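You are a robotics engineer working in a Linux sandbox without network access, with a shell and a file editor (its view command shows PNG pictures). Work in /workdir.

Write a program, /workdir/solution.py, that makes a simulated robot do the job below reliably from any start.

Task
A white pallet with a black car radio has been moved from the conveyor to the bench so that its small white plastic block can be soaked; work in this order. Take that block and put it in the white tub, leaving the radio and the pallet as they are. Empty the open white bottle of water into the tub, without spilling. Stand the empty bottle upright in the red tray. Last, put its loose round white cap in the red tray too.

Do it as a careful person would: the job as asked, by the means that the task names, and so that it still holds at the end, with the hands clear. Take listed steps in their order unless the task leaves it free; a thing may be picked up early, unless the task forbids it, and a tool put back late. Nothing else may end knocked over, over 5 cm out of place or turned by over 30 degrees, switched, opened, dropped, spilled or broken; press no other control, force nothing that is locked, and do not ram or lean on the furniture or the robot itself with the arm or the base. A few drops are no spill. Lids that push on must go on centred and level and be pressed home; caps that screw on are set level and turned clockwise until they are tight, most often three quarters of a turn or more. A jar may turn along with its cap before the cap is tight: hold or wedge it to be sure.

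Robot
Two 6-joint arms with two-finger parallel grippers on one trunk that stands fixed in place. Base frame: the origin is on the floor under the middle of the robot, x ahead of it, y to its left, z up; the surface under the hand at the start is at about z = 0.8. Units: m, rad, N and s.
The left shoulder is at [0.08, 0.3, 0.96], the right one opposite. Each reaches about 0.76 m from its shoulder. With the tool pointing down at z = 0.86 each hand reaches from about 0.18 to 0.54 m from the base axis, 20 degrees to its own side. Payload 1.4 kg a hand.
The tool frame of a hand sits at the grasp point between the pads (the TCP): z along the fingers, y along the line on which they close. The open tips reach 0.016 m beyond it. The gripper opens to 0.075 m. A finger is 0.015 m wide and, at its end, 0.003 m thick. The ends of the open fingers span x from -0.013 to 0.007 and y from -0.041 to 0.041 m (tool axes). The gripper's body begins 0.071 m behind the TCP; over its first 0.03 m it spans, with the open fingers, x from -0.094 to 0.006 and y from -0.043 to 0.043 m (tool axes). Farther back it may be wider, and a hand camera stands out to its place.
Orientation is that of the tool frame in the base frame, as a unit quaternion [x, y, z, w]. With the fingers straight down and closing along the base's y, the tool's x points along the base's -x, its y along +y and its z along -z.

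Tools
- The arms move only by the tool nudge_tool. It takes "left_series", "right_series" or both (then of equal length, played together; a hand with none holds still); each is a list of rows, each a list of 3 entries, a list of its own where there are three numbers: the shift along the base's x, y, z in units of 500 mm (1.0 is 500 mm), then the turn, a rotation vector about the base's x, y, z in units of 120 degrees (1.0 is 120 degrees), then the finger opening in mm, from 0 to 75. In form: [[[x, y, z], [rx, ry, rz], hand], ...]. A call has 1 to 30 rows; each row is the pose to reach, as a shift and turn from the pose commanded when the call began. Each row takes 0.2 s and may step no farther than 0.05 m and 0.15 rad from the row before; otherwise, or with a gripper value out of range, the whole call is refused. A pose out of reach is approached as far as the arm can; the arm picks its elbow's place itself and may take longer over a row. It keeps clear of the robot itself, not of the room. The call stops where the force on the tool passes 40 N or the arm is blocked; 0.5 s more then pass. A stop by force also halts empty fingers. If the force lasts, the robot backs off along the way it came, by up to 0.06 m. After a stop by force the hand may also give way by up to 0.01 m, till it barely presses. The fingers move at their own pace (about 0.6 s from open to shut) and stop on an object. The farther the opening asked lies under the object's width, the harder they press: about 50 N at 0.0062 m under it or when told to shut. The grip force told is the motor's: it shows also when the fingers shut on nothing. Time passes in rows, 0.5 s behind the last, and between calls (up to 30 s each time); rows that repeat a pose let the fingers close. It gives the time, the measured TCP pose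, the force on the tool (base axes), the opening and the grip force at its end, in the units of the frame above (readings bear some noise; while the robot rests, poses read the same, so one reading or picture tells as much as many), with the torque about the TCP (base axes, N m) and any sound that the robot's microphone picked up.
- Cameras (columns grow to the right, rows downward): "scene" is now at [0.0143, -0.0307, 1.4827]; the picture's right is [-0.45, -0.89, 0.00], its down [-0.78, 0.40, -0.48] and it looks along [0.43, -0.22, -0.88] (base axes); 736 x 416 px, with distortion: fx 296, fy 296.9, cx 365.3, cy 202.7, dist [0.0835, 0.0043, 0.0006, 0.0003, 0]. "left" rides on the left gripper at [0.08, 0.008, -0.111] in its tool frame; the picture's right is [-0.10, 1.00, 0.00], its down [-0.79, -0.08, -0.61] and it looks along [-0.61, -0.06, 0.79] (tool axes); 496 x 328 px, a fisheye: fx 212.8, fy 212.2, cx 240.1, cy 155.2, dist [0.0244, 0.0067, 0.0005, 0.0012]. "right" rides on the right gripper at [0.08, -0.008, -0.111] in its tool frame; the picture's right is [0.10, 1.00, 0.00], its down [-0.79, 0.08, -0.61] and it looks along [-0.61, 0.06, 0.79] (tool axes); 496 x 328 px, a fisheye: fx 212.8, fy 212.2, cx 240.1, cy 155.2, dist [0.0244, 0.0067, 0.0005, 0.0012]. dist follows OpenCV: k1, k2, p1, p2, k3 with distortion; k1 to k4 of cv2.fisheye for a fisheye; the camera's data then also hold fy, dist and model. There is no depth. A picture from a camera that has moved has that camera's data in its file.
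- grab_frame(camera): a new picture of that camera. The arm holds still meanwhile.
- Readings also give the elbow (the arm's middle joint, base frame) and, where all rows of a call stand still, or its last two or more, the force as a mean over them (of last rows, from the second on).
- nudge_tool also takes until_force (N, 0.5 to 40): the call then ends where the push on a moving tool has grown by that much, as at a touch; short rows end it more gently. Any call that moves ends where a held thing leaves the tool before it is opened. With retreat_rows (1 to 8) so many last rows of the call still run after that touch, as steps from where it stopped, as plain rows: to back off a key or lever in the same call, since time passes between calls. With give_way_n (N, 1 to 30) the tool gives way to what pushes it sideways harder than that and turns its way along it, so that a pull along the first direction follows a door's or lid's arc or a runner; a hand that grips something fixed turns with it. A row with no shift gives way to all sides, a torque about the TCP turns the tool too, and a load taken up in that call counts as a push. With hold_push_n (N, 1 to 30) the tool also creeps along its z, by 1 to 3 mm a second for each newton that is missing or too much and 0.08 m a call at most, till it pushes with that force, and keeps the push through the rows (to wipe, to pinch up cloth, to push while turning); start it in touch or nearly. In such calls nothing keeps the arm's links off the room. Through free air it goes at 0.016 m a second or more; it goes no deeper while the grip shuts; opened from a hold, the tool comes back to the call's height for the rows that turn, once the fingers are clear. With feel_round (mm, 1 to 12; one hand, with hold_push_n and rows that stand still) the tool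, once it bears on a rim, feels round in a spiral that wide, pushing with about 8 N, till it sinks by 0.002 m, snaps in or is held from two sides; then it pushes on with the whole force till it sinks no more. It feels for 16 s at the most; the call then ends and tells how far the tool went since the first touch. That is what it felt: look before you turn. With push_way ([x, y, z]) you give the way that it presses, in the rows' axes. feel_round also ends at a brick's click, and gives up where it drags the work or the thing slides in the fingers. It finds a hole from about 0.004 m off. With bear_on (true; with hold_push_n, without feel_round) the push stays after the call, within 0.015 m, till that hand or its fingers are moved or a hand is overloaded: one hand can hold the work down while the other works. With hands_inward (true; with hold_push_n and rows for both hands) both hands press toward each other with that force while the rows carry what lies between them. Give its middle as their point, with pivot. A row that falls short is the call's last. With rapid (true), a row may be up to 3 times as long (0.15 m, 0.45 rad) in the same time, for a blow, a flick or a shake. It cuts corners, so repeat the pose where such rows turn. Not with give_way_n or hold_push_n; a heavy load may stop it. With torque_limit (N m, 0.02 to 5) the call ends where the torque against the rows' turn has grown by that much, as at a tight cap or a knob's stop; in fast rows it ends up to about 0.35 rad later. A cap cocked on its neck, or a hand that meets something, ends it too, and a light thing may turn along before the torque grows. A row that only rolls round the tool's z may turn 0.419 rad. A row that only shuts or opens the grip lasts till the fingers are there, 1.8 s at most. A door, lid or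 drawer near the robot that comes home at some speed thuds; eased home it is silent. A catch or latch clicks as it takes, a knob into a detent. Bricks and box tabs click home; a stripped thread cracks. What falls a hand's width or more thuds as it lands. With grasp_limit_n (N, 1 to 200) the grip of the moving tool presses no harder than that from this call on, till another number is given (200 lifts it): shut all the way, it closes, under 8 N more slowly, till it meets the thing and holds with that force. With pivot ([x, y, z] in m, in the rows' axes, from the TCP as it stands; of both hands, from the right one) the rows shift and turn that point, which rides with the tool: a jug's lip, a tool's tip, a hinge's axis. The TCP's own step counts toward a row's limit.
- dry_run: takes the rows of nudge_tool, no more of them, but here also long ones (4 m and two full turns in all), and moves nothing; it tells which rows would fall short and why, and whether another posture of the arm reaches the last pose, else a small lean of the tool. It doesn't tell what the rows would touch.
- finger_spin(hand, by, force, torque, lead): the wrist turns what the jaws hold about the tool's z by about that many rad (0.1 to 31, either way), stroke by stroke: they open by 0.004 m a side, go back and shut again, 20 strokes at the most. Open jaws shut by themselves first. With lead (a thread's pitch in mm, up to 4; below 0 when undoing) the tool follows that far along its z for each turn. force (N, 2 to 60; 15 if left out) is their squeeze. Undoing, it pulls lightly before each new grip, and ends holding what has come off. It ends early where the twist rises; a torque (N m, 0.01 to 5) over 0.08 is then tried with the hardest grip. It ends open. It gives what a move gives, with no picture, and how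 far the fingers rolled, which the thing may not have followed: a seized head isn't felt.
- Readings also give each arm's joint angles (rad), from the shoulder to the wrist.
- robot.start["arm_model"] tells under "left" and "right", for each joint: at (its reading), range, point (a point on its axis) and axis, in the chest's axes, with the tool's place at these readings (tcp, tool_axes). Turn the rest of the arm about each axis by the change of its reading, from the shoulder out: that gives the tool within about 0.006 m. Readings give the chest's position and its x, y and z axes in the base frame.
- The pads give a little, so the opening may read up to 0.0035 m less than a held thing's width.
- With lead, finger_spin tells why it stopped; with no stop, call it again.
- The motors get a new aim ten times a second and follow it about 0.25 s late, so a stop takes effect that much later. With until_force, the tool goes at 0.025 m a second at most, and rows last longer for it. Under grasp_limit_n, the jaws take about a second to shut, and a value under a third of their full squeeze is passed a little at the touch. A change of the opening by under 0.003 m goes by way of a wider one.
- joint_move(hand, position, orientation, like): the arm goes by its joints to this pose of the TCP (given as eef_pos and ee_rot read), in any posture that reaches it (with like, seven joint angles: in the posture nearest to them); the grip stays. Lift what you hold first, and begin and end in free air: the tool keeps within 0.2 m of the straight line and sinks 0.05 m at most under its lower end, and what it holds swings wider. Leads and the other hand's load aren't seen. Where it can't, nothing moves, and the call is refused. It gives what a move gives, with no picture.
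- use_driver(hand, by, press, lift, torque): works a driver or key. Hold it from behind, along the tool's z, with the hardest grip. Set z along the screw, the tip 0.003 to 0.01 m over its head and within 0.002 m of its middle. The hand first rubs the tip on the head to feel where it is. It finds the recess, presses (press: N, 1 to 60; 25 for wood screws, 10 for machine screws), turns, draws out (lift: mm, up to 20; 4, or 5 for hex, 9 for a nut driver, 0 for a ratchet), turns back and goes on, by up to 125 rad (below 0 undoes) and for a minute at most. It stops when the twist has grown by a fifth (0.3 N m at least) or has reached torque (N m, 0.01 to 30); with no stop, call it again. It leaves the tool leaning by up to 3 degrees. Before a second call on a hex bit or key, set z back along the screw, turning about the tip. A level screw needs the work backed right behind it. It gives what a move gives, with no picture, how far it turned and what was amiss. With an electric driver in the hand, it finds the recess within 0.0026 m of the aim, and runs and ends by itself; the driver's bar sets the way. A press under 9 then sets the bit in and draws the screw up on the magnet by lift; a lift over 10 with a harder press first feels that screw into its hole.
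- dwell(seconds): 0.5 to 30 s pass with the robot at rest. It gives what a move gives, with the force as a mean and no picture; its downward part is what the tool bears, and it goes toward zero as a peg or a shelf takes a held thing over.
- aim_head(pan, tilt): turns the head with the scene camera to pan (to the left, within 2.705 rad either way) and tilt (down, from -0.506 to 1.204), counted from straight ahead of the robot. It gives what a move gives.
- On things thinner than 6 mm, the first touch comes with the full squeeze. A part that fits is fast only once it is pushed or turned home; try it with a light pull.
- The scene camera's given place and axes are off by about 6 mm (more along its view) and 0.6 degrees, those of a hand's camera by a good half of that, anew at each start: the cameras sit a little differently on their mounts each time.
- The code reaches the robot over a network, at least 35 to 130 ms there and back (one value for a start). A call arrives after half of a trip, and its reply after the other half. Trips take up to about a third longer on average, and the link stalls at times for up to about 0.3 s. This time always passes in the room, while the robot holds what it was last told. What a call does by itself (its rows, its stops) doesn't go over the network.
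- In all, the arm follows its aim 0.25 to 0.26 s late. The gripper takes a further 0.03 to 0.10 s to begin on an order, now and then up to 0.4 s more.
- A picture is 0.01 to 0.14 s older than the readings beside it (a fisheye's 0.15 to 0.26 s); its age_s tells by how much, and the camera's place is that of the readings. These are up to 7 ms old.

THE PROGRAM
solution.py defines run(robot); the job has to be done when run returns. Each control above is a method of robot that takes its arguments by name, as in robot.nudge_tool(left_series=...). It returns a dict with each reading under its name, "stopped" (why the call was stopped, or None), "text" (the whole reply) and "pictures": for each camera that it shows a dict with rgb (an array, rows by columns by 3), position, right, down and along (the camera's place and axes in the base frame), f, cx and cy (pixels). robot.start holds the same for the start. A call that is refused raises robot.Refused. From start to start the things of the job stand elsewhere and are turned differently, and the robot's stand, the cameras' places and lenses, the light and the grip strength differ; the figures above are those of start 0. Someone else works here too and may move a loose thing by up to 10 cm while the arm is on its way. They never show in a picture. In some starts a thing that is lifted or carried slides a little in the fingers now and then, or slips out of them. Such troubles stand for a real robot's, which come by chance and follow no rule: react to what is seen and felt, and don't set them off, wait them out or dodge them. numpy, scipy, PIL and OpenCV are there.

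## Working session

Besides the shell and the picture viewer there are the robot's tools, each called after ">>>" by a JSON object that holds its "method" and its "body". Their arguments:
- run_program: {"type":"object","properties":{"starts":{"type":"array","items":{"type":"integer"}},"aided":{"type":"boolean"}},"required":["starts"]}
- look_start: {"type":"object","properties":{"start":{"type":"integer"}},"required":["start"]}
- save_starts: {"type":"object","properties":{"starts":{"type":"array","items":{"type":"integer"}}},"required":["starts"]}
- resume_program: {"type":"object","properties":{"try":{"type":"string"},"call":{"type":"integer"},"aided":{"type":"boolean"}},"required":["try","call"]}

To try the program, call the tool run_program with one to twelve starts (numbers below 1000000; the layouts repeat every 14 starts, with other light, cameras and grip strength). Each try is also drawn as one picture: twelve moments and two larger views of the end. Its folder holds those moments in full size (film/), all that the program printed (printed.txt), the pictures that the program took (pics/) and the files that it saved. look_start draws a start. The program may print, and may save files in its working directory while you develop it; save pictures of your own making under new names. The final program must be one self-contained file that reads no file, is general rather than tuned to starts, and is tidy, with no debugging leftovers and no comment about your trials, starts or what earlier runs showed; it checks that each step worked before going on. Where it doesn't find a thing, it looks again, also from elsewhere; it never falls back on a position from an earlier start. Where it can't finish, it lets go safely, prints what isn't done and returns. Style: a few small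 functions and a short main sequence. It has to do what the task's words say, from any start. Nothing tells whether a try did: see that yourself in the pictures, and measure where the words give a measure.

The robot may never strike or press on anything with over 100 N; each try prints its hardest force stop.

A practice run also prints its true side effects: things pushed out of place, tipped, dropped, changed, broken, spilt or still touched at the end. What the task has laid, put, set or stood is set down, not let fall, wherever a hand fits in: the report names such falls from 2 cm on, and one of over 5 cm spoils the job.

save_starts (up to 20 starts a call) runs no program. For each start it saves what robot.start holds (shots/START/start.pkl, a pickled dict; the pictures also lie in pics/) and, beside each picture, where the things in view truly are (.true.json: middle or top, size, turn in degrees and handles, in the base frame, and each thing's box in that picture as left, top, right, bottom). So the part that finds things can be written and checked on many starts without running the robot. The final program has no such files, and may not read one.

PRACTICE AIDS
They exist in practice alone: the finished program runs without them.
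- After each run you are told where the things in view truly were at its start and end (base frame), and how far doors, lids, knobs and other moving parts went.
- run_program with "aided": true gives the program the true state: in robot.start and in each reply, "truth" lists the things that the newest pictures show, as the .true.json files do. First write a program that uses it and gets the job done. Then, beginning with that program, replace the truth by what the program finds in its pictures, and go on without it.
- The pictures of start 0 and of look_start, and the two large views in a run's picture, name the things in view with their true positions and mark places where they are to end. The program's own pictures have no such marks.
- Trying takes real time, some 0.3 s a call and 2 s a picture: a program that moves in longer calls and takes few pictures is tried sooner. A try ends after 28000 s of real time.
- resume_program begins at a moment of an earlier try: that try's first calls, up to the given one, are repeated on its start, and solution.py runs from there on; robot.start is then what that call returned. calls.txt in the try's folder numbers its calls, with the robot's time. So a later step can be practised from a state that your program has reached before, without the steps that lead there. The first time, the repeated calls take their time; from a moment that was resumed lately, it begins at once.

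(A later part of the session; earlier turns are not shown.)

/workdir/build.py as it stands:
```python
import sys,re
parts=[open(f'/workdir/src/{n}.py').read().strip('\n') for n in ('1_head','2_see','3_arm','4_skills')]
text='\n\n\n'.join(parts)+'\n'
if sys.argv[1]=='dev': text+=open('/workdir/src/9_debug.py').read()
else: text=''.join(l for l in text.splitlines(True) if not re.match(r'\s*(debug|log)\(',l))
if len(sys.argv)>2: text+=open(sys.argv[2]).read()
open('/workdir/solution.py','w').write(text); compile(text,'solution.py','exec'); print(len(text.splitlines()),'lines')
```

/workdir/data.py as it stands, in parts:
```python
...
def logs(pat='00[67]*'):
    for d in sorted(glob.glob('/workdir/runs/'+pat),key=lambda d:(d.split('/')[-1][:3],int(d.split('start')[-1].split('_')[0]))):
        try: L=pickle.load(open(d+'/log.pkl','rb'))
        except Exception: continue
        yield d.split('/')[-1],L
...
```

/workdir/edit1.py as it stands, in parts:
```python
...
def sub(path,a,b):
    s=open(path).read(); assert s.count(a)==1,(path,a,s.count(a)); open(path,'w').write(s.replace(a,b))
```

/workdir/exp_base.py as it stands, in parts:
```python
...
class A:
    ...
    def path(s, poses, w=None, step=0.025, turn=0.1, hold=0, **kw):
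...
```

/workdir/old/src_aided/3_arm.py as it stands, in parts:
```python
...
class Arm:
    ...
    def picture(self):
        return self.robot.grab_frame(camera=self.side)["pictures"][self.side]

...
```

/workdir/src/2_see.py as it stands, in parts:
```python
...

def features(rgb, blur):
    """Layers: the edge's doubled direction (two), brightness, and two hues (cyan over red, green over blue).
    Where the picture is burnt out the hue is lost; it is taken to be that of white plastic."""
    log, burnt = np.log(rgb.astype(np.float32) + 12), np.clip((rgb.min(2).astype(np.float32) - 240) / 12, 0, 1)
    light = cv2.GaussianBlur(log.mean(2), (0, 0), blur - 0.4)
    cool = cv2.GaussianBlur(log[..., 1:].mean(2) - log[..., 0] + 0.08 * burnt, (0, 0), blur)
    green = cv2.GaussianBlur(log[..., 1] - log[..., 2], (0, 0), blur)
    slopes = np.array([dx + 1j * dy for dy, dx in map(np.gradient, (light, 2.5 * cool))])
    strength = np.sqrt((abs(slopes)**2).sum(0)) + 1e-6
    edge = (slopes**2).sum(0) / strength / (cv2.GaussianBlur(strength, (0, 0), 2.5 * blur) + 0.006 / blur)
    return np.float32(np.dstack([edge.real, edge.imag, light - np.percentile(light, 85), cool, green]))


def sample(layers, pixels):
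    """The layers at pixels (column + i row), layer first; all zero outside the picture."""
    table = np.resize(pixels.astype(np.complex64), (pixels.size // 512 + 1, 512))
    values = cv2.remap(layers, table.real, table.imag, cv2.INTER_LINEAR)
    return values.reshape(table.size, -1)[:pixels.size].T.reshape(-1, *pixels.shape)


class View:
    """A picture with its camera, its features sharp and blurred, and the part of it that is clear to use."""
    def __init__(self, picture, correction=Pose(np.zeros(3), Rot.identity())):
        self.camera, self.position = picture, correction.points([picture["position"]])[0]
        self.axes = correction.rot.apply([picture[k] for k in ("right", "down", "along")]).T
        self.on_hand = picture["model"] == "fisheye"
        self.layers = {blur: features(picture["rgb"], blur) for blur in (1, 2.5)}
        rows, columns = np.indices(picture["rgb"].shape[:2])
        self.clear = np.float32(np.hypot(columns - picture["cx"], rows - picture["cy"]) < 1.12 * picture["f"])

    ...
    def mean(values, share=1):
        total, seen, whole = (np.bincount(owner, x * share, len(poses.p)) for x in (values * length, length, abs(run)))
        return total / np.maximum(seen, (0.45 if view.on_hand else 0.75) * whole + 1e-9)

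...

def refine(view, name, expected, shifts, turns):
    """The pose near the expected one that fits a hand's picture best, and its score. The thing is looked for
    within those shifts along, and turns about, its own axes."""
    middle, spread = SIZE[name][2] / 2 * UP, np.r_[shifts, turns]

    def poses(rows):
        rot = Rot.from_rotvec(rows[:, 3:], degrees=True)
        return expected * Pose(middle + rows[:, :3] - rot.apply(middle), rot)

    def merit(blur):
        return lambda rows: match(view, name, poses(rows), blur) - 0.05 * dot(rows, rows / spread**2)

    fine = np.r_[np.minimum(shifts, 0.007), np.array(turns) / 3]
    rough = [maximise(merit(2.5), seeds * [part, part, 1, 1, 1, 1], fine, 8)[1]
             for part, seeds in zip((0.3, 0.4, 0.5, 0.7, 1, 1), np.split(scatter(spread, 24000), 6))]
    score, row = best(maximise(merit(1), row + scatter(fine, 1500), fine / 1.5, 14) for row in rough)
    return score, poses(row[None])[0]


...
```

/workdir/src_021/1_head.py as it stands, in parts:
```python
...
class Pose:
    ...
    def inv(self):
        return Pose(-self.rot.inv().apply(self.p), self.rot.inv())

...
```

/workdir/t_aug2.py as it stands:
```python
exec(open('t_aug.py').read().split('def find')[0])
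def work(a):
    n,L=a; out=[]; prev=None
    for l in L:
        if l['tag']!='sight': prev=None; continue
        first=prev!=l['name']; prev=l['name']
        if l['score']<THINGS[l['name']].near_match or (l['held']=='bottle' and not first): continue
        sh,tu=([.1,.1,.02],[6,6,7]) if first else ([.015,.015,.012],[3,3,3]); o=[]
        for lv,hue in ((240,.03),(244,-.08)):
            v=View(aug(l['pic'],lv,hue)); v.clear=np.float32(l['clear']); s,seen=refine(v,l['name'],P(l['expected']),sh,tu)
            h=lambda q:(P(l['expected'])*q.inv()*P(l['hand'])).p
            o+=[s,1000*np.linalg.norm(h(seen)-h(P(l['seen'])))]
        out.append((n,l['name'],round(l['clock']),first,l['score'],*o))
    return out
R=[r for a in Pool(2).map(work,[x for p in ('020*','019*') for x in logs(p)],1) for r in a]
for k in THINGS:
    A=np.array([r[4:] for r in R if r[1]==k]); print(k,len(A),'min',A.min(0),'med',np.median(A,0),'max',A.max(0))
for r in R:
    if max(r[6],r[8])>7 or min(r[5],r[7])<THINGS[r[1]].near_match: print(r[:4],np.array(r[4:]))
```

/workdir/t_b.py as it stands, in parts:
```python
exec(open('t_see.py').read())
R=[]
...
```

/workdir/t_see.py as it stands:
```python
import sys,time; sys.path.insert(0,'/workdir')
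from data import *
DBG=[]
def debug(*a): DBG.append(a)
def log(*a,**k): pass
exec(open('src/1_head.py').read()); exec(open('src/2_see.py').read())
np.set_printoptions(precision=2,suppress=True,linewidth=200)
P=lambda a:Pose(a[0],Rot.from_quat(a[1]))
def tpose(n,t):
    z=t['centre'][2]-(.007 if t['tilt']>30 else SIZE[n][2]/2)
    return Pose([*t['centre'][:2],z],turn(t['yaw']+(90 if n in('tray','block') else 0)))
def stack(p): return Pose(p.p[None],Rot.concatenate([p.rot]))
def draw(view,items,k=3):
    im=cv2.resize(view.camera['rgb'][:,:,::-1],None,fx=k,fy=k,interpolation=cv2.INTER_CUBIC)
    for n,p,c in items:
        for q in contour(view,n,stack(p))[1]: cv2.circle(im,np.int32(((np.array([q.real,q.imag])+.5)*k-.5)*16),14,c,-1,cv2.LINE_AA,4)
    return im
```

```bash
cd /workdir && cat > t_b2.py <<'EOF'
exec(open('t_see.py').read())
src=open('src/2_see.py').read()
new=features
exec(src[:src.index('def sample')].replace('0.08 * burnt','0 * burnt')); old=features
for n,L in logs('0[12]*'):
    prev=None
    for i,l in enumerate(L):
        if l['tag']!='sight' or not l.get('score'): prev=None; continue
        first=prev!=l['name']; prev=l['name']
        im=l['pic']['rgb']; b=100*(im.min(2)>246).mean()
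        if b<4.5 or l['score']<.45 or 'clear' not in l: continue
        sh,tu=([.1,.1,.02],[6,6,7]) if first else ([.015,.015,.012],[3,3,3]); o=[]
        for features in (old,new):
            v=View(l['pic']); v.clear=np.float32(l['clear']); s,seen=refine(v,l['name'],P(l['expected']),sh,tu)
            h=lambda q:(P(l['expected'])*q.inv()*P(l['hand'])).p
            o+=[s,1000*np.linalg.norm(h(seen)-h(P(l['seen'])))]
        print(n,i,l['name'],'%.1f %.2f'%(b,l['score']),np.array(o),flush=True)
EOF
OMP_NUM_THREADS=1 timeout 560 python3 t_b2.py 2>&1 | tail -70
```

```text
010_start11 10 bottle 7.8 0.57 [0.58 1.15 0.55 6.61]
010_start11 11 bottle 7.4 0.77 [0.77 0.17 0.75 0.52]
010_start11 13 bottle 4.5 0.99 [0.99 0.23 0.96 0.61]
010_start11 16 bottle 9.0 0.81 [0.81 0.28 0.79 0.27]
010_start11 17 bottle 7.5 0.85 [0.85 0.1  0.8  1.2 ]
010_start11 18 bottle 6.3 0.92 [0.92 0.   0.87 0.32]
010_start11 26 tub 5.4 1.08 [1.08 1.02 1.1  0.28]
010_start11 27 tub 8.1 1.17 [1.15 0.28 1.15 0.43]
010_start11 34 tray 7.6 1.37 [1.37 0.49 1.37 0.42]
010_start11 38 cap 4.8 1.19 [1.19 1.2  1.2  0.29]
011_start16 14 tub 4.6 1.02 [1.02 0.   1.02 0.12]
011_start17 30 tray 4.8 1.21 [1.21 0.   1.21 0.  ]
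011_start18 29 tray 5.8 1.31 [1.31 0.   1.31 0.12]
012_start22 18 tub 5.4 1.14 [1.12 0.37 1.12 0.37]
012_start23 13 tub 5.4 1.05 [1.05 0.   1.04 1.98]
013_start31 24 tub 5.0 0.98 [0.98 0.   0.95 0.65]
013_start31 25 tub 6.5 1.03 [1.03 0.   0.94 0.39]
013_start38 20 tray 5.6 1.22 [1.22 0.   1.22 0.24]
013_start48 1 block 6.2 1.37 [1.37 0.   1.4  1.02]
014_start52 19 bottle 5.5 0.84 [0.84 0.   0.75 1.23]
014_start52 27 tray 6.5 1.19 [1.19 0.   1.19 0.49]
014_start54 2 block 4.7 1.36 [1.36 0.   1.36 0.  ]
014_start56 1 block 5.4 1.36 [1.36 0.   1.37 0.64]
019_start67 13 bottle 4.7 0.74 [0.74 0.   0.68 0.74]
019_start67 14 bottle 5.9 0.79 [0.79 0.   0.61 1.8 ]
019_start67 17 tub 5.1 1.04 [1.04 0.   1.01 0.74]
019_start67 18 tub 15.2 0.63 [0.62 0.46 0.62 0.41]
019_start67 25 cap 6.6 1.11 [1.11 0.   1.11 2.05]
019_start67 26 cap 5.2 1.01 [1.01 0.   1.01 0.  ]
019_start67 29 tray 5.0 1.27 [1.27 0.   1.27 0.16]
020_start74 1 block 6.1 1.31 [1.31 0.   1.31 0.38]
020_start74 2 block 9.4 1.32 [1.32 0.   1.32 0.  ]
020_start74 4 tub 6.0 1.13 [1.13 0.   1.13 0.62]
020_start75 13 bottle 7.7 0.62 [0.62 0.   0.61 0.41]
020_start80 1 block 9.5 1.38 [1.38 0.   1.4  1.44]
020_start80 2 block 8.8 0.63 [0.63 0.   0.63 0.55]
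020_start80 5 block 9.0 1.35 [1.35 0.66 1.4  0.97]
020_start80 6 block 15.4 1.42 [1.42 0.   1.42 0.14]
020_start80 12 bottle 5.3 0.64 [0.64 0.   0.6  3.38]
020_start80 14 bottle 4.6 0.80 [0.8  0.   0.63 0.81]
020_start80 17 tub 5.7 0.96 [0.96 0.   0.95 0.3 ]
020_start80 18 tub 5.2 1.04 [1.03 0.95 1.03 0.95]
020_start80 20 tray 7.0 1.14 [1.14 0.   1.14 0.49]
```

```bash
cd /workdir && cat > /tmp/e.py <<'EOF'
import sys; sys.path.insert(0,'/workdir')
from edit1 import sub
p='/workdir/src/2_see.py'
sub(p,'''def features(rgb, blur):
    """Layers: the edge's doubled direction (two), brightness, and two hues (cyan over red, green over blue).
    Where the picture is burnt out the hue is lost; it is taken to be that of white plastic."""
''','''def features(rgb, blur, burnt_hue):
    """Layers: the edge's doubled direction (two), brightness, and two hues (cyan over red, green over blue).
    Where the picture is burnt out the first hue is lost, and the given one stands in for it."""
''')
sub(p,'''+ 0.08 * burnt,''','''+ burnt_hue * burnt,''')
sub(p,'''features(picture["rgb"], blur) for''','''features(picture["rgb"], blur, 0.0 if self.on_hand else 0.08) for''')
EOF
python3 /tmp/e.py && OMP_NUM_THREADS=1 timeout 570 python3 t_aug2.py 2>&1 | tail -40
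```

```text
tub 36 min [0.88 0.9  0.02 0.87 0.11] med [1.06 1.08 2.42 1.   0.6 ] max [ 1.26  1.25 10.84  1.22 10.66]
bottle 52 min [0.53 0.56 0.05 0.33 0.08] med [0.75 0.79 0.53 0.63 0.75] max [0.92 1.03 6.4  0.8  5.91]
tray 36 min [0.82 0.82 0.03 0.82 0.07] med [1.26 1.26 0.41 1.26 0.32] max [1.36 1.37 2.75 1.37 2.68]
cap 34 min [0.94 0.68 0.08 0.94 0.13] med [1.12 0.91 2.5  1.13 0.84] max [1.25 1.23 7.1  1.25 4.93]
block 40 min [0.98 0.93 0.13 0.98 0.12] med [1.37 1.29 1.07 1.38 0.46] max [  1.44   1.41 116.59   1.44   1.92]
('020_start71', 'tub', 135, True) [ 1.05  0.99 10.84  1.    7.6 ]
('020_start74', 'tub', 103, True) [1.07 1.05 8.97 1.03 0.33]
('020_start75', 'tub', 78, True) [1.06 1.09 4.84 1.   7.62]
('020_start75', 'tub', 140, True) [ 1.07  1.07  8.01  1.07 10.66]
('020_start80', 'block', 51, True) [ 1.35  1.16 10.22  1.38  0.67]
('019_start65', 'tub', 135, True) [1.   1.   8.86 0.97 0.8 ]
('019_start67', 'block', 24, True) [  1.18   0.95 116.59   1.17   0.86]
('019_start69', 'cap', 236, True) [1.08 0.81 7.1  1.12 1.15]
('019_start73', 'bottle', 80, True) [0.53 0.56 3.44 0.33 0.65]
('019_start73', 'bottle', 86, False) [0.72 0.86 0.52 0.33 1.35]
('019_start73', 'bottle', 89, False) [0.82 0.99 0.2  0.45 2.37]
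```

```bash
cd /workdir && python3 build.py final && awk 'length>120' solution.py | wc -l && cp -r src src_022 && cp solution.py solution_final2.py
```

```text
970 lines
0
```

>>> {"method": "run_program", "body": {"starts": [119,120,121,122,123,124,125]}}

```text
start 119: the program ran to its end; ended at 279 s after 140 calls; force stops 0; side effects: none; picture: runs/026_start119/film.png
truly, at the start (base frame, m): small white edge block middle [0.472, 0.142, 0.809], turned -90.0 degrees; sponge tub middle [0.515, -0.066, 0.82], turned -177.0 degrees; rinse water bottle middle [0.558, -0.188, 0.874], turned -48.0 degrees; reject tray top [0.475, -0.348, 0.804], turned -155.0 degrees; lid middle [0.4, 0.01, 0.808], turned -90.0 degrees; reject tray middle [0.475, -0.348, 0.827], turned -155.0 degrees; radio volume knob middle [0.52, 0.248, 0.855], turned to 0.0 degrees (shut 0.0, open 270.0); radio mute key middle [0.532, 0.256, 0.888], slid to -0.0 (shut 0.0, open 0.001); radio aux key middle [0.534, 0.256, 0.904], slid to -0.0 (shut 0.0, open 0.001); radio test key middle [0.53, 0.237, 0.888], slid to -0.0 (shut 0.0, open 0.001); radio fm key middle [0.536, 0.256, 0.92], slid to -0.0 (shut 0.0, open 0.001); radio disc key middle [0.532, 0.237, 0.904], slid to -0.0 (shut 0.0, open 0.001); radio am key middle [0.534, 0.237, 0.92], slid to -0.0 (shut 0.0, open 0.001); radio lower left soft key middle [0.527, 0.211, 0.881], slid to -0.0 (shut 0.0, open 0.001); radio power key middle [0.538, 0.246, 0.936], slid to -0.0 (shut 0.0, open 0.001); radio upper left soft key middle [0.53, 0.211, 0.902], slid to -0.0 (shut 0.0, open 0.001)
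truly, at the end (base frame, m): small white edge block middle [0.531, -0.079, 0.811], turned -165.0 degrees; sponge tub middle [0.515, -0.066, 0.82], turned -177.0 degrees; rinse water bottle middle [0.491, -0.381, 0.878], turned -76.0 degrees; reject tray top [0.475, -0.348, 0.804], turned -155.0 degrees; lid middle [0.47, -0.332, 0.812], turned -137.0 degrees; reject tray middle [0.475, -0.348, 0.827], turned -155.0 degrees; blue print button middle [0.434, 0.68, 0.877], slid to -0.0 (shut 0.0, open 0.002); printer lid middle [0.51, 0.71, 0.882], turned to -0.0 degrees (shut 0.0, open 110.0); label printer middle [0.476, 0.71, 0.839], turned -90.0 degrees; marker pen middle [0.405, 0.835, 0.809], turned -20.0 degrees; radio fm key middle [0.536, 0.256, 0.92], slid to -0.0 (shut 0.0, open 0.001); radio power key middle [0.538, 0.246, 0.936], slid to -0.0 (shut 0.0, open 0.001); radio aux key middle [0.534, 0.256, 0.904], slid to -0.0 (shut 0.0, open 0.001); sponge middle [0.63, 0.515, 0.816]; radio mute key middle [0.532, 0.256, 0.888], slid to -0.0 (shut 0.0, open 0.001); radio am key middle [0.534, 0.237, 0.92], slid to -0.0 (shut 0.0, open 0.001)
truly, parts that move: radio volume knob turns from 0 (shut) to 270 (open) degrees: 0 at the start, 0 to 0 on the way, 0 at the end; radio mute key slides from 0 (shut) to 1 (open) mm: -0 at the start, -0 to -0 on the way, -0 at the end; radio aux key slides from 0 (shut) to 1 (open) mm: -0 at the start, -0 to -0 on the way, -0 at the end; radio test key slides from 0 (shut) to 1 (open) mm: -0 at the start, -0 to -0 on the way, -0 at the end; radio fm key slides from 0 (shut) to 1 (open) mm: -0 at the start, -0 to -0 on the way, -0 at the end; radio disc key slides from 0 (shut) to 1 (open) mm: -0 at the start, -0 to -0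 on the way, -0 at the end; radio am key slides from 0 (shut) to 1 (open) mm: -0 at the start, -0 to -0 on the way, -0 at the end; radio lower left soft key slides from 0 (shut) to 1 (open) mm: -0 at the start, -0 to -0 on the way, -0 at the end
the block is not where it was
Done.

start 120: the program ran to its end; ended at 269 s after 134 calls; force stops 0; side effects: none; picture: runs/026_start120/film.png
truly, at the start (base frame, m): small white edge block middle [0.522, 0.242, 0.809], turned -90.0 degrees; sponge tub middle [0.57, 0.02, 0.82], turned 0.0 degrees; rinse water bottle middle [0.621, -0.072, 0.874], turned 172.0 degrees; reject tray top [0.509, -0.214, 0.804], turned 105.0 degrees; lid middle [0.45, 0.11, 0.808], turned -90.0 degrees; reject tray middle [0.509, -0.214, 0.827], turned 105.0 degrees; radio lower left soft key middle [0.577, 0.311, 0.881], slid to -0.0 (shut 0.0, open 0.001); radio back key middle [0.571, 0.276, 0.844], slid to -0.0 (shut 0.0, open 0.001); radio volume knob middle [0.57, 0.348, 0.855], turned to 0.0 degrees (shut 0.0, open 270.0); radio upper left soft key middle [0.58, 0.311, 0.902], slid to -0.0 (shut 0.0, open 0.001); radio seek key middle [0.57, 0.25, 0.844], slid to -0.0 (shut 0.0, open 0.001); radio test key middle [0.58, 0.337, 0.888], slid to -0.0 (shut 0.0, open 0.001); radio disc key middle [0.582, 0.337, 0.904], slid to -0.0 (shut 0.0, open 0.001); radio mute key middle [0.582, 0.356, 0.888], slid to -0.0 (shut 0.0, open 0.001); radio am key middle [0.584, 0.337, 0.92], slid to -0.0 (shut 0.0, open 0.001); radio tone key middle [0.571, 0.224, 0.844], slid to -0.0 (shut 0.0, open 0.001)
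truly, at the end (base frame, m): small white edge block middle [0.577, 0.007, 0.811], turned -168.0 degrees; sponge tub middle [0.57, 0.02, 0.82], turned 0.0 degrees; rinse water bottle middle [0.552, -0.209, 0.878], turned -146.0 degrees; reject tray top [0.509, -0.214, 0.804], turned 105.0 degrees; lid middle [0.499, -0.229, 0.812], turned -123.0 degrees; reject tray middle [0.509, -0.214, 0.827], turned 105.0 degrees; radio fm key middle [0.586, 0.356, 0.92], slid to -0.0 (shut 0.0, open 0.001); radio power key middle [0.588, 0.346, 0.936], slid to -0.0 (shut 0.0, open 0.001); radio aux key middle [0.584, 0.356, 0.904], slid to -0.0 (shut 0.0, open 0.001); radio am key middle [0.584, 0.337, 0.92], slid to -0.0 (shut 0.0, open 0.001); radio mute key middle [0.582, 0.356, 0.888], slid to -0.0 (shut 0.0, open 0.001); radio disc key middle [0.582, 0.337, 0.904], slid to -0.0 (shut 0.0, open 0.001); radio test key middle [0.58, 0.337, 0.888], slid to -0.0 (shut 0.0, open 0.001); radio volume knob middle [0.57, 0.348, 0.855], turned to 0.0 degrees (shut 0.0, open 270.0); radio upper left soft key middle [0.58, 0.311, 0.902], slid to -0.0 (shut 0.0, open 0.001); radio lower left soft key middle [0.577, 0.311, 0.881], slid to -0.0 (shut 0.0, open 0.001)
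truly, parts that move: radio lower left soft key slides from 0 (shut) to 1 (open) mm: -0 at the start, -0 to -0 on the way, -0 at the end; radio back key slides from 0 (shut) to 1 (open) mm: -0 at the start, -0 to -0 on the way, -0 at the end; radio volume knob turns from 0 (shut) to 270 (open) degrees: 0 at the start, 0 to 0 on the way, 0 at the end; radio upper left soft key slides from 0 (shut) to 1 (open) mm: -0 at the start, -0 to -0 on the way, -0 at the end; radio seek key slides from 0 (shut) to 1 (open) mm: -0 at the start, -0 to -0 on the way, -0 at the end; radio test key slides from 0 (shut) to 1 (open) mm: -0 at the start, -0 to -0 on the way, -0 at the end; radio disc key slides from 0 (shut) to 1 (open) mm: -0 at the start, -0 to -0 on the way, -0 at the end; radio mute key slides from 0 (shut) to 1 (open) mm: -0 at the start, -0 to -0 on the way, -0 at the end
Done.

start 121: the program ran to its end; ended at 290 s after 140 calls; force stops 0; side effects: none; picture: runs/026_start121/film.png
truly, at the start (base frame, m): small white edge block middle [0.522, 0.142, 0.809], turned -90.0 degrees; sponge tub middle [0.525, -0.126, 0.82], turned -106.0 degrees; rinse water bottle middle [0.718, -0.09, 0.874], turned -176.0 degrees; reject tray top [0.459, -0.317, 0.804], turned 143.0 degrees; lid middle [0.45, 0.01, 0.808], turned -90.0 degrees; reject tray middle [0.459, -0.317, 0.827], turned 143.0 degrees; radio volume knob middle [0.57, 0.248, 0.855], turned to 0.0 degrees (shut 0.0, open 270.0); radio mute key middle [0.582, 0.256, 0.888], slid to -0.0 (shut 0.0, open 0.001); radio aux key middle [0.584, 0.256, 0.904], slid to -0.0 (shut 0.0, open 0.001); radio test key middle [0.58, 0.237, 0.888], slid to -0.0 (shut 0.0, open 0.001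); radio disc key middle [0.582, 0.237, 0.904], slid to -0.0 (shut 0.0, open 0.001); radio fm key middle [0.586, 0.256, 0.92], slid to -0.0 (shut 0.0, open 0.001); radio lower left soft key middle [0.577, 0.211, 0.881], slid to -0.0 (shut 0.0, open 0.001); radio am key middle [0.584, 0.237, 0.92], slid to -0.0 (shut 0.0, open 0.001); radio upper left soft key middle [0.58, 0.211, 0.902], slid to -0.0 (shut 0.0, open 0.001); radio power key middle [0.588, 0.246, 0.936], slid to -0.0 (shut 0.0, open 0.001)
truly, at the end (base frame, m): small white edge block middle [0.539, -0.143, 0.811], turned -119.0 degrees; sponge tub middle [0.525, -0.126, 0.82], turned -106.0 degrees; rinse water bottle middle [0.485, -0.284, 0.878], turned 80.0 degrees; reject tray top [0.459, -0.317, 0.804], turned 143.0 degrees; lid middle [0.435, -0.33, 0.812], turned -125.0 degrees; reject tray middle [0.459, -0.317, 0.827], turned 143.0 degrees; blue print button middle [0.484, 0.68, 0.877], slid to -0.0 (shut 0.0, open 0.002); printer lid middle [0.56, 0.71, 0.882], turned to -0.0 degrees (shut 0.0, open 110.0); label printer middle [0.526, 0.71, 0.839], turned -90.0 degrees; marker pen middle [0.455, 0.835, 0.809], turned -20.0 degrees; radio fm key middle [0.586, 0.256, 0.92], slid to -0.0 (shut 0.0, open 0.001); radio power key middle [0.588, 0.246, 0.936], slid to -0.0 (shut 0.0, open 0.001); radio aux key middle [0.584, 0.256, 0.904], slid to -0.0 (shut 0.0, open 0.001); radio mute key middle [0.582, 0.256, 0.888], slid to -0.0 (shut 0.0, open 0.001); sponge middle [0.68, 0.515, 0.816]; radio am key middle [0.584, 0.237, 0.92], slid to -0.0 (shut 0.0, open 0.001)
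truly, parts that move: radio volume knob turns from 0 (shut) to 270 (open) degrees: 0 at the start, 0 to 0 on the way, 0 at the end; radio mute key slides from 0 (shut) to 1 (open) mm: -0 at the start, -0 to -0 on the way, -0 at the end; radio aux key slides from 0 (shut) to 1 (open) mm: -0 at the start, -0 to -0 on the way, -0 at the end; radio test key slides from 0 (shut) to 1 (open) mm: -0 at the start, -0 to -0 on the way, -0 at the end; radio disc key slides from 0 (shut) to 1 (open) mm: -0 at the start, -0 to -0 on the way, -0 at the end; radio fm key slides from 0 (shut) to 1 (open) mm: -0 at the start, -0 to -0 on the way, -0 at the end; radio lower left soft key slides from 0 (shut) to 1 (open) mm: -0 at the start, -0 to -0 on the way, -0 at the end; radio am key slides from 0 (shut) to 1 (open) mm: -0 at the start, -0 to -0 on the way, -0 at the end
the block is not where it was
Done.

start 122: the program ran to its end; ended at 275 s after 134 calls; force stops 0; side effects: none; picture: runs/026_start122/film.png
truly, at the start (base frame, m): small white edge block middle [0.472, 0.292, 0.809], turned -90.0 degrees; sponge tub middle [0.427, 0.07, 0.82], turned 4.0 degrees; rinse water bottle middle [0.678, 0.04, 0.874], turned 1.0 degrees; reject tray top [0.456, -0.181, 0.804], turned 105.0 degrees; lid middle [0.4, 0.16, 0.808], turned -90.0 degrees; reject tray middle [0.456, -0.181, 0.827], turned 105.0 degrees; electric screwdriver middle [0.617, -0.207, 0.831], turned -90.0 degrees; screwdriver direction slider middle [0.617, -0.17, 0.853], slid to 0.0 (shut 0.0, open 0.009); radio volume knob middle [0.52, 0.398, 0.855], turned to 0.0 degrees (shut 0.0, open 270.0); radio mute key middle [0.532, 0.406, 0.888], slid to -0.0 (shut 0.0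, open 0.001); radio aux key middle [0.534, 0.406, 0.904], slid to -0.0 (shut 0.0, open 0.001); radio fm key middle [0.536, 0.406, 0.92], slid to -0.0 (shut 0.0, open 0.001); radio test key middle [0.53, 0.387, 0.888], slid to -0.0 (shut 0.0, open 0.001); radio disc key middle [0.532, 0.387, 0.904], slid to -0.0 (shut 0.0, open 0.001); radio power key middle [0.538, 0.396, 0.936], slid to -0.0 (shut 0.0, open 0.001); radio am key middle [0.534, 0.387, 0.92], slid to -0.0 (shut 0.0, open 0.001)
truly, at the end (base frame, m): sponge tub middle [0.427, 0.07, 0.82], turned 4.0 degrees; rinse water bottle middle [0.5, -0.175, 0.878], turned 5.0 degrees; reject tray top [0.453, -0.182, 0.804], turned 106.0 degrees; lid middle [0.43, -0.192, 0.812], turned -83.0 degrees; reject tray middle [0.453, -0.182, 0.827], turned 106.0 degrees; radio power key middle [0.538, 0.396, 0.936], slid to -0.0 (shut 0.0, open 0.001); radio fm key middle [0.536, 0.406, 0.92], slid to -0.0 (shut 0.0, open 0.001); radio aux key middle [0.534, 0.406, 0.904], slid to -0.0 (shut 0.0, open 0.001); radio am key middle [0.534, 0.387, 0.92], slid to -0.0 (shut 0.0, open 0.001); radio mute key middle [0.532, 0.406, 0.888], slid to -0.0 (shut 0.0, open 0.001); radio disc key middle [0.532, 0.387, 0.904], slid to -0.0 (shut 0.0, open 0.001); radio test key middle [0.53, 0.387, 0.888], slid to -0.0 (shut 0.0, open 0.001); radio volume knob middle [0.52, 0.398, 0.855], turned to 0.0 degrees (shut 0.0, open 270.0); radio upper left soft key middle [0.53, 0.361, 0.902], slid to -0.0 (shut 0.0, open 0.001); radio lower left soft key middle [0.527, 0.361, 0.881], slid to -0.0 (shut 0.0, open 0.001); radio back key middle [0.521, 0.326, 0.844], slid to -0.0 (shut 0.0, open 0.001)
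truly, parts that move: screwdriver direction slider slides from 0 (shut) to 9 (open) mm: 0 at the start, 0 to 0 on the way, 0 at the end; radio volume knob turns from 0 (shut) to 270 (open) degrees: 0 at the start, 0 to 0 on the way, 0 at the end; radio mute key slides from 0 (shut) to 1 (open) mm: -0 at the start, -0 to -0 on the way, -0 at the end; radio aux key slides from 0 (shut) to 1 (open) mm: -0 at the start, -0 to -0 on the way, -0 at the end; radio fm key slides from 0 (shut) to 1 (open) mm: -0 at the start, -0 to -0 on the way, -0 at the end; radio test key slides from 0 (shut) to 1 (open) mm: -0 at the start, -0 to -0 on the way, -0 at the end; radio disc key slides from 0 (shut) to 1 (open) mm: -0 at the start, -0 to -0 on the way, -0 at the end; radio power key slides from 0 (shut) to 1 (open) mm: -0 at the start, -0 to -0 on the way, -0 at the end
the block is not where it was
Done.

start 123: the program ran to its end; ended at 264 s after 134 calls; force stops 0; side effects: none; picture: runs/026_start123/film.png
truly, at the start (base frame, m): small white edge block middle [0.522, 0.192, 0.809], turned -90.0 degrees; sponge tub middle [0.57, -0.03, 0.82], turned 0.0 degrees; rinse water bottle middle [0.696, -0.045, 0.874], turned 45.0 degrees; reject tray top [0.489, -0.266, 0.804], turned 17.0 degrees; lid middle [0.45, 0.06, 0.808], turned -90.0 degrees; reject tray middle [0.489, -0.266, 0.827], turned 17.0 degrees; radio volume knob middle [0.57, 0.298, 0.855], turned to 0.0 degrees (shut 0.0, open 270.0); radio test key middle [0.58, 0.287, 0.888], slid to -0.0 (shut 0.0, open 0.001); radio lower left soft key middle [0.577, 0.261, 0.881], slid to -0.0 (shut 0.0, open 0.001); radio mute key middle [0.582, 0.306, 0.888], slid to -0.0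 (shut 0.0, open 0.001); radio disc key middle [0.582, 0.287, 0.904], slid to -0.0 (shut 0.0, open 0.001); radio upper left soft key middle [0.58, 0.261, 0.902], slid to -0.0 (shut 0.0, open 0.001); radio aux key middle [0.584, 0.306, 0.904], slid to -0.0 (shut 0.0, open 0.001); radio am key middle [0.584, 0.287, 0.92], slid to -0.0 (shut 0.0, open 0.001); radio fm key middle [0.586, 0.306, 0.92], slid to -0.0 (shut 0.0, open 0.001); radio back key middle [0.571, 0.226, 0.844], slid to -0.0 (shut 0.0, open 0.001)
truly, at the end (base frame, m): small white edge block middle [0.583, -0.034, 0.813], turned -166.0 degrees; sponge tub middle [0.57, -0.03, 0.82], turned 0.0 degrees; rinse water bottle middle [0.513, -0.294, 0.878], turned 69.0 degrees; reject tray top [0.489, -0.266, 0.804], turned 16.0 degrees; lid middle [0.476, -0.242, 0.812], turned -85.0 degrees; reject tray middle [0.489, -0.266, 0.827], turned 16.0 degrees; blue print button middle [0.484, 0.73, 0.877], slid to -0.0 (shut 0.0, open 0.002); radio fm key middle [0.586, 0.306, 0.92], slid to -0.0 (shut 0.0, open 0.001); label printer middle [0.526, 0.76, 0.839], turned -90.0 degrees; radio power key middle [0.588, 0.296, 0.936], slid to -0.0 (shut 0.0, open 0.001); printer lid middle [0.56, 0.76, 0.882], turned to -0.0 degrees (shut 0.0, open 110.0); radio aux key middle [0.584, 0.306, 0.904], slid to -0.0 (shut 0.0, open 0.001); radio mute key middle [0.582, 0.306, 0.888], slid to -0.0 (shut 0.0, open 0.001); radio am key middle [0.584, 0.287, 0.92], slid to -0.0 (shut 0.0, open 0.001); radio disc key middle [0.582, 0.287, 0.904], slid to -0.0 (shut 0.0, open 0.001); radio test key middle [0.58, 0.287, 0.888], slid to -0.0 (shut 0.0, open 0.001)
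truly, parts that move: radio volume knob turns from 0 (shut) to 270 (open) degrees: 0 at the start, 0 to 0 on the way, 0 at the end; radio test key slides from 0 (shut) to 1 (open) mm: -0 at the start, -0 to -0 on the way, -0 at the end; radio lower left soft key slides from 0 (shut) to 1 (open) mm: -0 at the start, -0 to -0 on the way, -0 at the end; radio mute key slides from 0 (shut) to 1 (open) mm: -0 at the start, -0 to -0 on the way, -0 at the end; radio disc key slides from 0 (shut) to 1 (open) mm: -0 at the start, -0 to -0 on the way, -0 at the end; radio upper left soft key slides from 0 (shut) to 1 (open) mm: -0 at the start, -0 to -0 on the way, -0 at the end; radio aux key slides from 0 (shut) to 1 (open) mm: -0 at the start, -0 to -0 on the way, -0 at the end; radio am key slides from 0 (shut) to 1 (open) mm: -0 at the start, -0 to -0 on the way, -0 at the end
Done.

start 124: the program ran to its end; ended at 250 s after 129 calls; force stops 0; side effects: none; picture: runs/026_start124/film.png
truly, at the start (base frame, m): small white edge block middle [0.472, 0.192, 0.809], turned -90.0 degrees; sponge tub middle [0.494, -0.045, 0.82], turned 178.0 degrees; rinse water bottle middle [0.68, -0.056, 0.874], turned 162.0 degrees; reject tray top [0.413, -0.249, 0.804], turned -14.0 degrees; lid middle [0.4, 0.06, 0.808], turned -90.0 degrees; reject tray middle [0.413, -0.249, 0.827], turned -14.0 degrees; radio volume knob middle [0.52, 0.298, 0.855], turned to 0.0 degrees (shut 0.0, open 270.0); radio lower left soft key middle [0.527, 0.261, 0.881], slid to -0.0 (shut 0.0, open 0.001); radio am key middle [0.534, 0.287, 0.92], slid to -0.0 (shut 0.0, open 0.001); radio power key middle [0.538, 0.296, 0.936], slid to -0.0 (shut 0.0, open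 0.001); radio back key middle [0.521, 0.226, 0.844], slid to -0.0 (shut 0.0, open 0.001); radio seek key middle [0.52, 0.2, 0.844], slid to -0.0 (shut 0.0, open 0.001); radio tone key middle [0.521, 0.174, 0.844], slid to -0.0 (shut 0.0, open 0.001); radio lower right soft key middle [0.527, 0.138, 0.881], slid to -0.0 (shut 0.0, open 0.001); radio upper right soft key middle [0.53, 0.138, 0.902], slid to -0.0 (shut 0.0, open 0.001); radio star key middle [0.529, 0.118, 0.882], slid to -0.0 (shut 0.0, open 0.001)
truly, at the end (base frame, m): small white edge block middle [0.51, -0.041, 0.813], turned -162.0 degrees; sponge tub middle [0.494, -0.045, 0.82], turned 178.0 degrees; rinse water bottle middle [0.429, -0.21, 0.878], turned 87.0 degrees; reject tray top [0.413, -0.249, 0.804], turned -14.0 degrees; lid middle [0.415, -0.267, 0.812], turned -19.0 degrees; reject tray middle [0.413, -0.249, 0.827], turned -14.0 degrees; printer lid middle [0.51, 0.76, 0.882], turned to -0.0 degrees (shut 0.0, open 110.0); label printer middle [0.476, 0.76, 0.839], turned -90.0 degrees; radio fm key middle [0.536, 0.306, 0.92], slid to -0.0 (shut 0.0, open 0.001); radio power key middle [0.538, 0.296, 0.936], slid to -0.0 (shut 0.0, open 0.001); radio aux key middle [0.534, 0.306, 0.904], slid to -0.0 (shut 0.0, open 0.001); radio mute key middle [0.532, 0.306, 0.888], slid to -0.0 (shut 0.0, open 0.001); radio am key middle [0.534, 0.287, 0.92], slid to -0.0 (shut 0.0, open 0.001); radio disc key middle [0.532, 0.287, 0.904], slid to -0.0 (shut 0.0, open 0.001); radio test key middle [0.53, 0.287, 0.888], slid to -0.0 (shut 0.0, open 0.001); radio volume knob middle [0.52, 0.298, 0.855], turned to 0.0 degrees (shut 0.0, open 270.0)
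truly, parts that move: radio volume knob turns from 0 (shut) to 270 (open) degrees: 0 at the start, 0 to 0 on the way, 0 at the end; radio lower left soft key slides from 0 (shut) to 1 (open) mm: -0 at the start, -0 to -0 on the way, -0 at the end; radio am key slides from 0 (shut) to 1 (open) mm: -0 at the start, -0 to -0 on the way, -0 at the end; radio power key slides from 0 (shut) to 1 (open) mm: -0 at the start, -0 to -0 on the way, -0 at the end; radio back key slides from 0 (shut) to 1 (open) mm: -0 at the start, -0 to -0 on the way, -0 at the end; radio seek key slides from 0 (shut) to 1 (open) mm: -0 at the start, -0 to -0 on the way, -0 at the end; radio tone key slides from 0 (shut) to 1 (open) mm: -0 at the start, -0 to -0 on the way, -0 at the end; radio lower right soft key slides from 0 (shut) to 1 (open) mm: -0 at the start, -0 to -0 on the way, -0 at the end
Done.

start 125: the program ran to its end; ended at 260 s after 132 calls; force stops 0; side effects: none; picture: runs/026_start125/film.png
truly, at the start (base frame, m): small white edge block middle [0.522, 0.242, 0.809], turned -90.0 degrees; sponge tub middle [0.559, 0.018, 0.82], turned 7.0 degrees; rinse water bottle middle [0.62, -0.095, 0.874], turned 170.0 degrees; reject tray top [0.456, -0.195, 0.804], turned -43.0 degrees; lid middle [0.45, 0.11, 0.808], turned -90.0 degrees; reject tray middle [0.456, -0.195, 0.827], turned -43.0 degrees; radio lower left soft key middle [0.577, 0.311, 0.881], slid to -0.0 (shut 0.0, open 0.001); radio back key middle [0.571, 0.276, 0.844], slid to -0.0 (shut 0.0, open 0.001); radio volume knob middle [0.57, 0.348, 0.855], turned to 0.0 degrees (shut 0.0, open 270.0); radio upper left soft key middle [0.58, 0.311, 0.902], slid to -0.0 (shut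 0.0, open 0.001); radio seek key middle [0.57, 0.25, 0.844], slid to -0.0 (shut 0.0, open 0.001); radio test key middle [0.58, 0.337, 0.888], slid to -0.0 (shut 0.0, open 0.001); radio disc key middle [0.582, 0.337, 0.904], slid to -0.0 (shut 0.0, open 0.001); radio mute key middle [0.582, 0.356, 0.888], slid to -0.0 (shut 0.0, open 0.001); radio am key middle [0.584, 0.337, 0.92], slid to -0.0 (shut 0.0, open 0.001); radio tone key middle [0.571, 0.224, 0.844], slid to -0.0 (shut 0.0, open 0.001)
truly, at the end (base frame, m): small white edge block middle [0.575, 0.025, 0.813], turned -150.0 degrees; sponge tub middle [0.559, 0.018, 0.82], turned 7.0 degrees; rinse water bottle middle [0.48, -0.163, 0.878], turned -150.0 degrees; reject tray top [0.456, -0.195, 0.804], turned -43.0 degrees; lid middle [0.439, -0.204, 0.812], turned -79.0 degrees; reject tray middle [0.456, -0.195, 0.827], turned -43.0 degrees; radio fm key middle [0.586, 0.356, 0.92], slid to -0.0 (shut 0.0, open 0.001); radio power key middle [0.588, 0.346, 0.936], slid to -0.0 (shut 0.0, open 0.001); radio aux key middle [0.584, 0.356, 0.904], slid to -0.0 (shut 0.0, open 0.001); radio am key middle [0.584, 0.337, 0.92], slid to -0.0 (shut 0.0, open 0.001); radio mute key middle [0.582, 0.356, 0.888], slid to -0.0 (shut 0.0, open 0.001); radio disc key middle [0.582, 0.337, 0.904], slid to -0.0 (shut 0.0, open 0.001); radio test key middle [0.58, 0.337, 0.888], slid to -0.0 (shut 0.0, open 0.001); radio volume knob middle [0.57, 0.348, 0.855], turned to 0.0 degrees (shut 0.0, open 270.0); radio upper left soft key middle [0.58, 0.311, 0.902], slid to -0.0 (shut 0.0, open 0.001); radio lower left soft key middle [0.577, 0.311, 0.881], slid to -0.0 (shut 0.0, open 0.001)
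truly, parts that move: radio lower left soft key slides from 0 (shut) to 1 (open) mm: -0 at the start, -0 to -0 on the way, -0 at the end; radio back key slides from 0 (shut) to 1 (open) mm: -0 at the start, -0 to -0 on the way, -0 at the end; radio volume knob turns from 0 (shut) to 270 (open) degrees: 0 at the start, 0 to 0 on the way, 0 at the end; radio upper left soft key slides from 0 (shut) to 1 (open) mm: -0 at the start, -0 to -0 on the way, -0 at the end; radio seek key slides from 0 (shut) to 1 (open) mm: -0 at the start, -0 to -0 on the way, -0 at the end; radio test key slides from 0 (shut) to 1 (open) mm: -0 at the start, -0 to -0 on the way, -0 at the end; radio disc key slides from 0 (shut) to 1 (open) mm: -0 at the start, -0 to -0 on the way, -0 at the end; radio mute key slides from 0 (shut) to 1 (open) mm: -0 at the start, -0 to -0 on the way, -0 at the end
Done.
```

View /workdir/runs/026_start122/film.png

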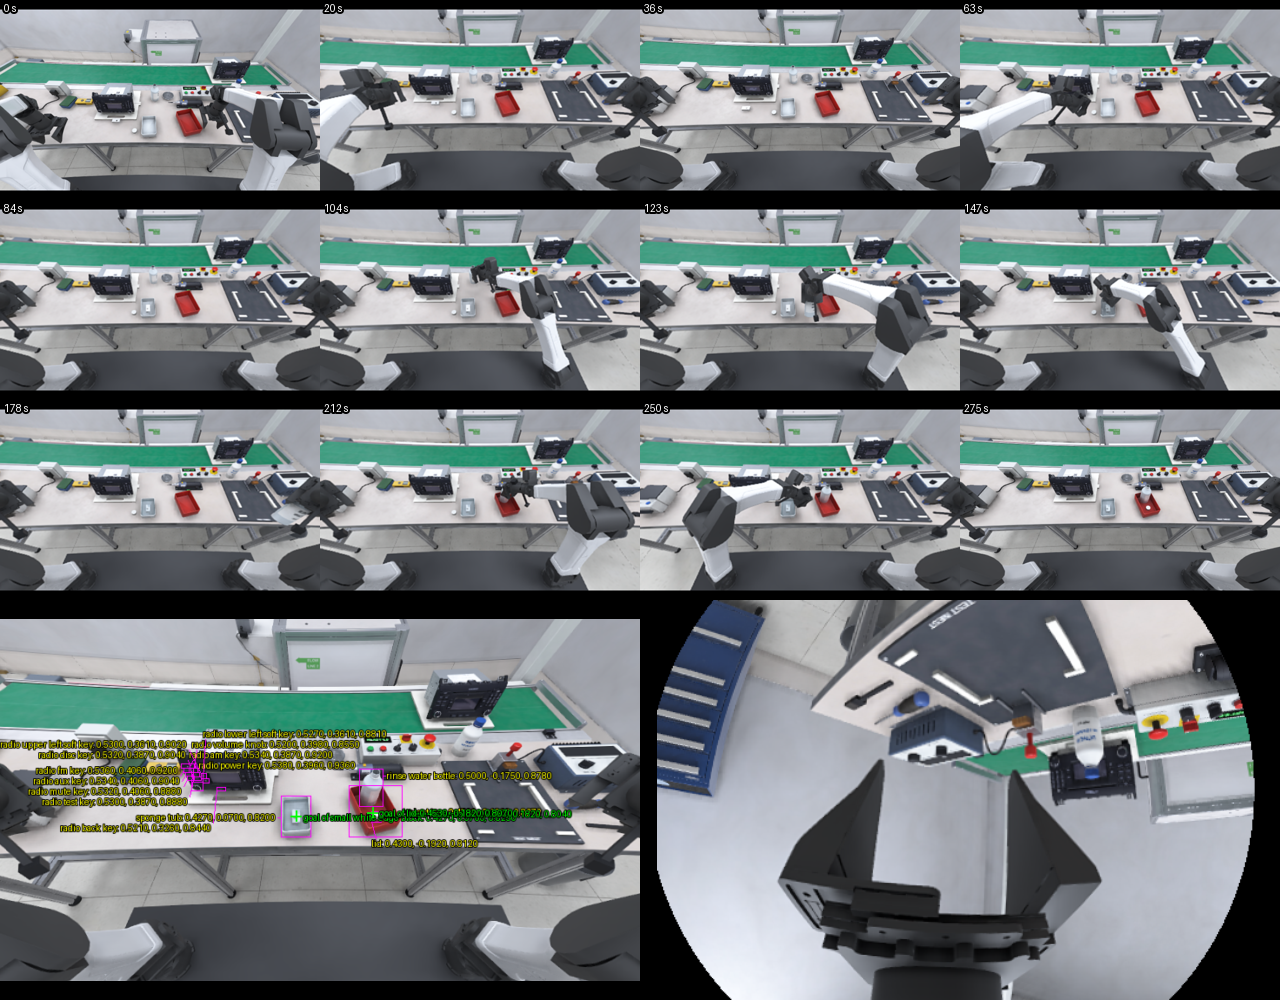

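```bash
cd /workdir && ls runs/026_start122 runs/026_start122/film runs/026_start122/pics | head -90; cat runs/026_start122/printed.txt
```

```text
runs/026_start122:
calls.txt
film
film.png
pics
printed.txt
solution.py

runs/026_start122/film:
00_0s.png
01_20s.png
02_36s.png
03_63s.png
04_84s.png
05_104s.png
06_123s.png
07_147s.png
08_178s.png
09_212s.png
10_250s.png
11_275s.png

runs/026_start122/pics:
000_left.json
000_left.png
000_right.json
000_right.png
000_scene.json
000_scene.png
005_scene.json
005_scene.png
011_left.json
011_left.png
014_left.json
014_left.png
022_scene.json
022_scene.png
027_left.json
027_left.png
030_left.json
030_left.png
042_left.json
042_left.png
055_scene.json
055_scene.png
060_right.json
060_right.png
063_right.json
063_right.png
065_right.json
065_right.png
080_right.json
080_right.png
084_right.json
084_right.png
106_scene.json
106_scene.png
111_right.json
111_right.png
113_right.json
113_right.png
121_right.json
121_right.png
131_scene.json
131_scene.png
136_left.json
136_left.png
138_left.json
138_left.png
148_left.json
148_left.png
150_left.json
150_left.png
162_scene.json
162_scene.png
the block is not where it was
Done.
```

```bash
cd /workdir && cat > ends.py <<'EOF'
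import sys,glob,cv2,numpy as np,json
tiles=[]
for d in sorted(x for p in sys.argv[2:] for x in glob.glob('runs/'+p)):
    f=sorted(glob.glob(d+'/pics/*_scene.png'))[-1]; im=cv2.imread(f)
    r=(im[...,2].astype(int)>1.8*im[...,1].astype(int)+10)&(im[...,2]>70); r[:170]=0; r[:,:300]=0; r[:,520:]=0
    n,lab,st,c=cv2.connectedComponentsWithStats(np.uint8(r)); k=1+st[1:,4].argmax(); x,y=map(int,c[k])
    t=cv2.resize(im[y-75:y+40,x-160:x+50],None,fx=2.4,fy=2.4,interpolation=cv2.INTER_CUBIC)
    cv2.putText(t,d.split('start')[1],(4,20),0,.7,(0,255,255),2); tiles.append(t)
while len(tiles)%3: tiles.append(0*tiles[0])
cv2.imwrite(sys.argv[1],np.vstack([np.hstack(tiles[i:i+3]) for i in range(0,len(tiles),3)]))
EOF
python3 ends.py v/ends026.png '026*'
```

```text
(no output)
```

View /workdir/v/ends026.png

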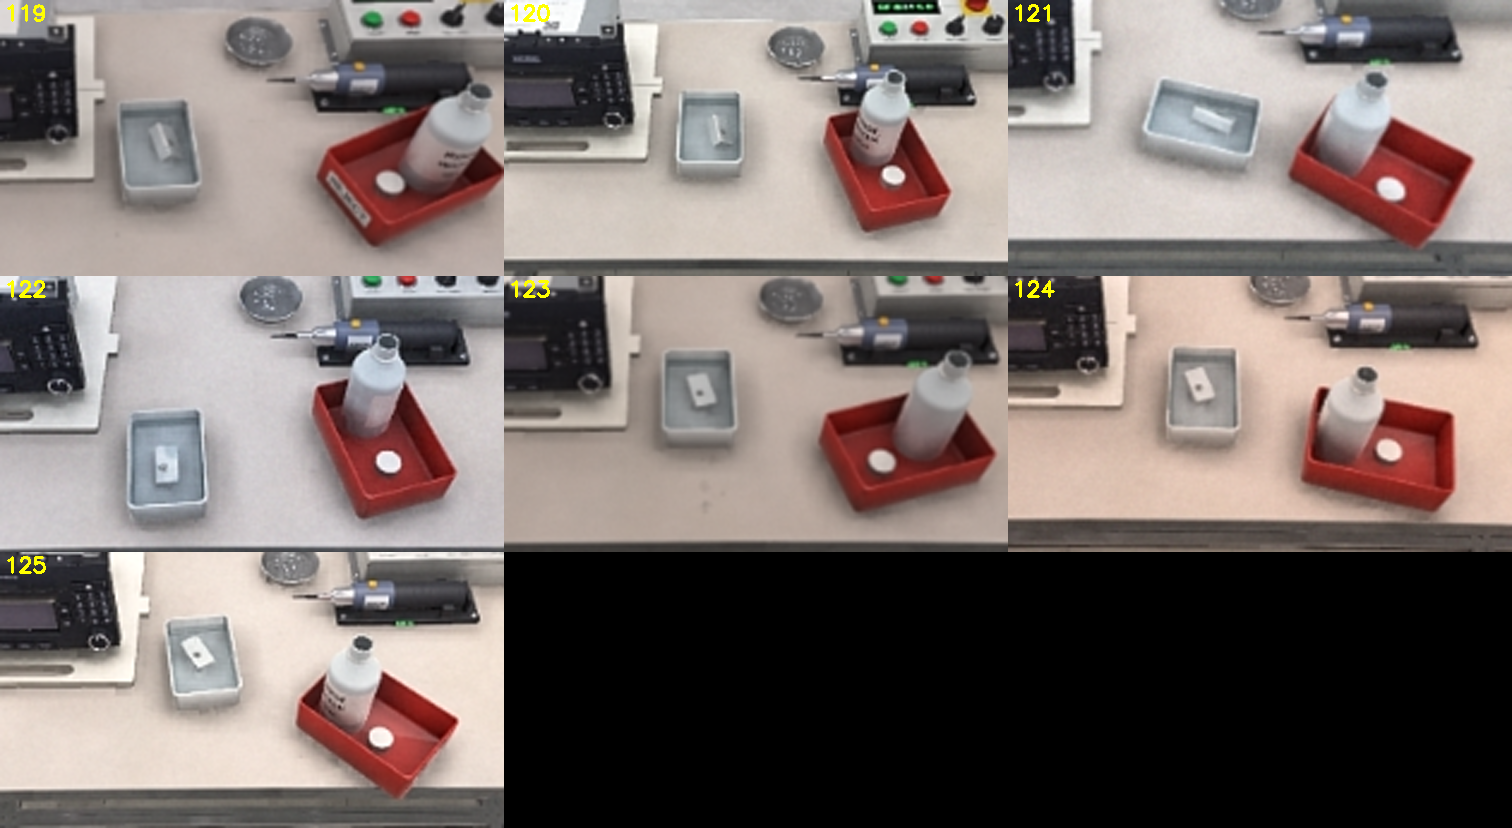

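```bash
cd /workdir && cat > seq.py.txt <<'EOF'
import sys,glob,cv2,numpy as np
rows=[]
for d in sys.argv[2:]:
    fs=sorted(glob.glob('runs/'+d+'/pics/*_scene.png'))[1:]; im=cv2.imread(fs[-1])
    r=(im[...,2].astype(int)>1.8*im[...,1].astype(int)+10)&(im[...,2]>70); r[:170]=0; r[:,:300]=0; r[:,520:]=0
    n,lab,st,c=cv2.connectedComponentsWithStats(np.uint8(r)); k=1+st[1:,4].argmax(); x,y=map(int,c[k])
    ts=[]
    for f in [fs[0]]+fs[-4:-1]:
        t=cv2.resize(cv2.imread(f)[y-45:y+45,x-145:x-25],None,fx=3,fy=3,interpolation=cv2.INTER_CUBIC)
        cv2.putText(t,d.split('start')[1]+' '+f.split('/')[-1][:3],(4,20),0,.7,(0,255,255),2); ts.append(t)
    rows.append(np.hstack(ts))
cv2.imwrite(sys.argv[1],np.vstack(rows))
EOF
python3 seq.py.txt v/seq.png 026_start119 026_start120 026_start121 026_start123
```

```text
(no output)
```

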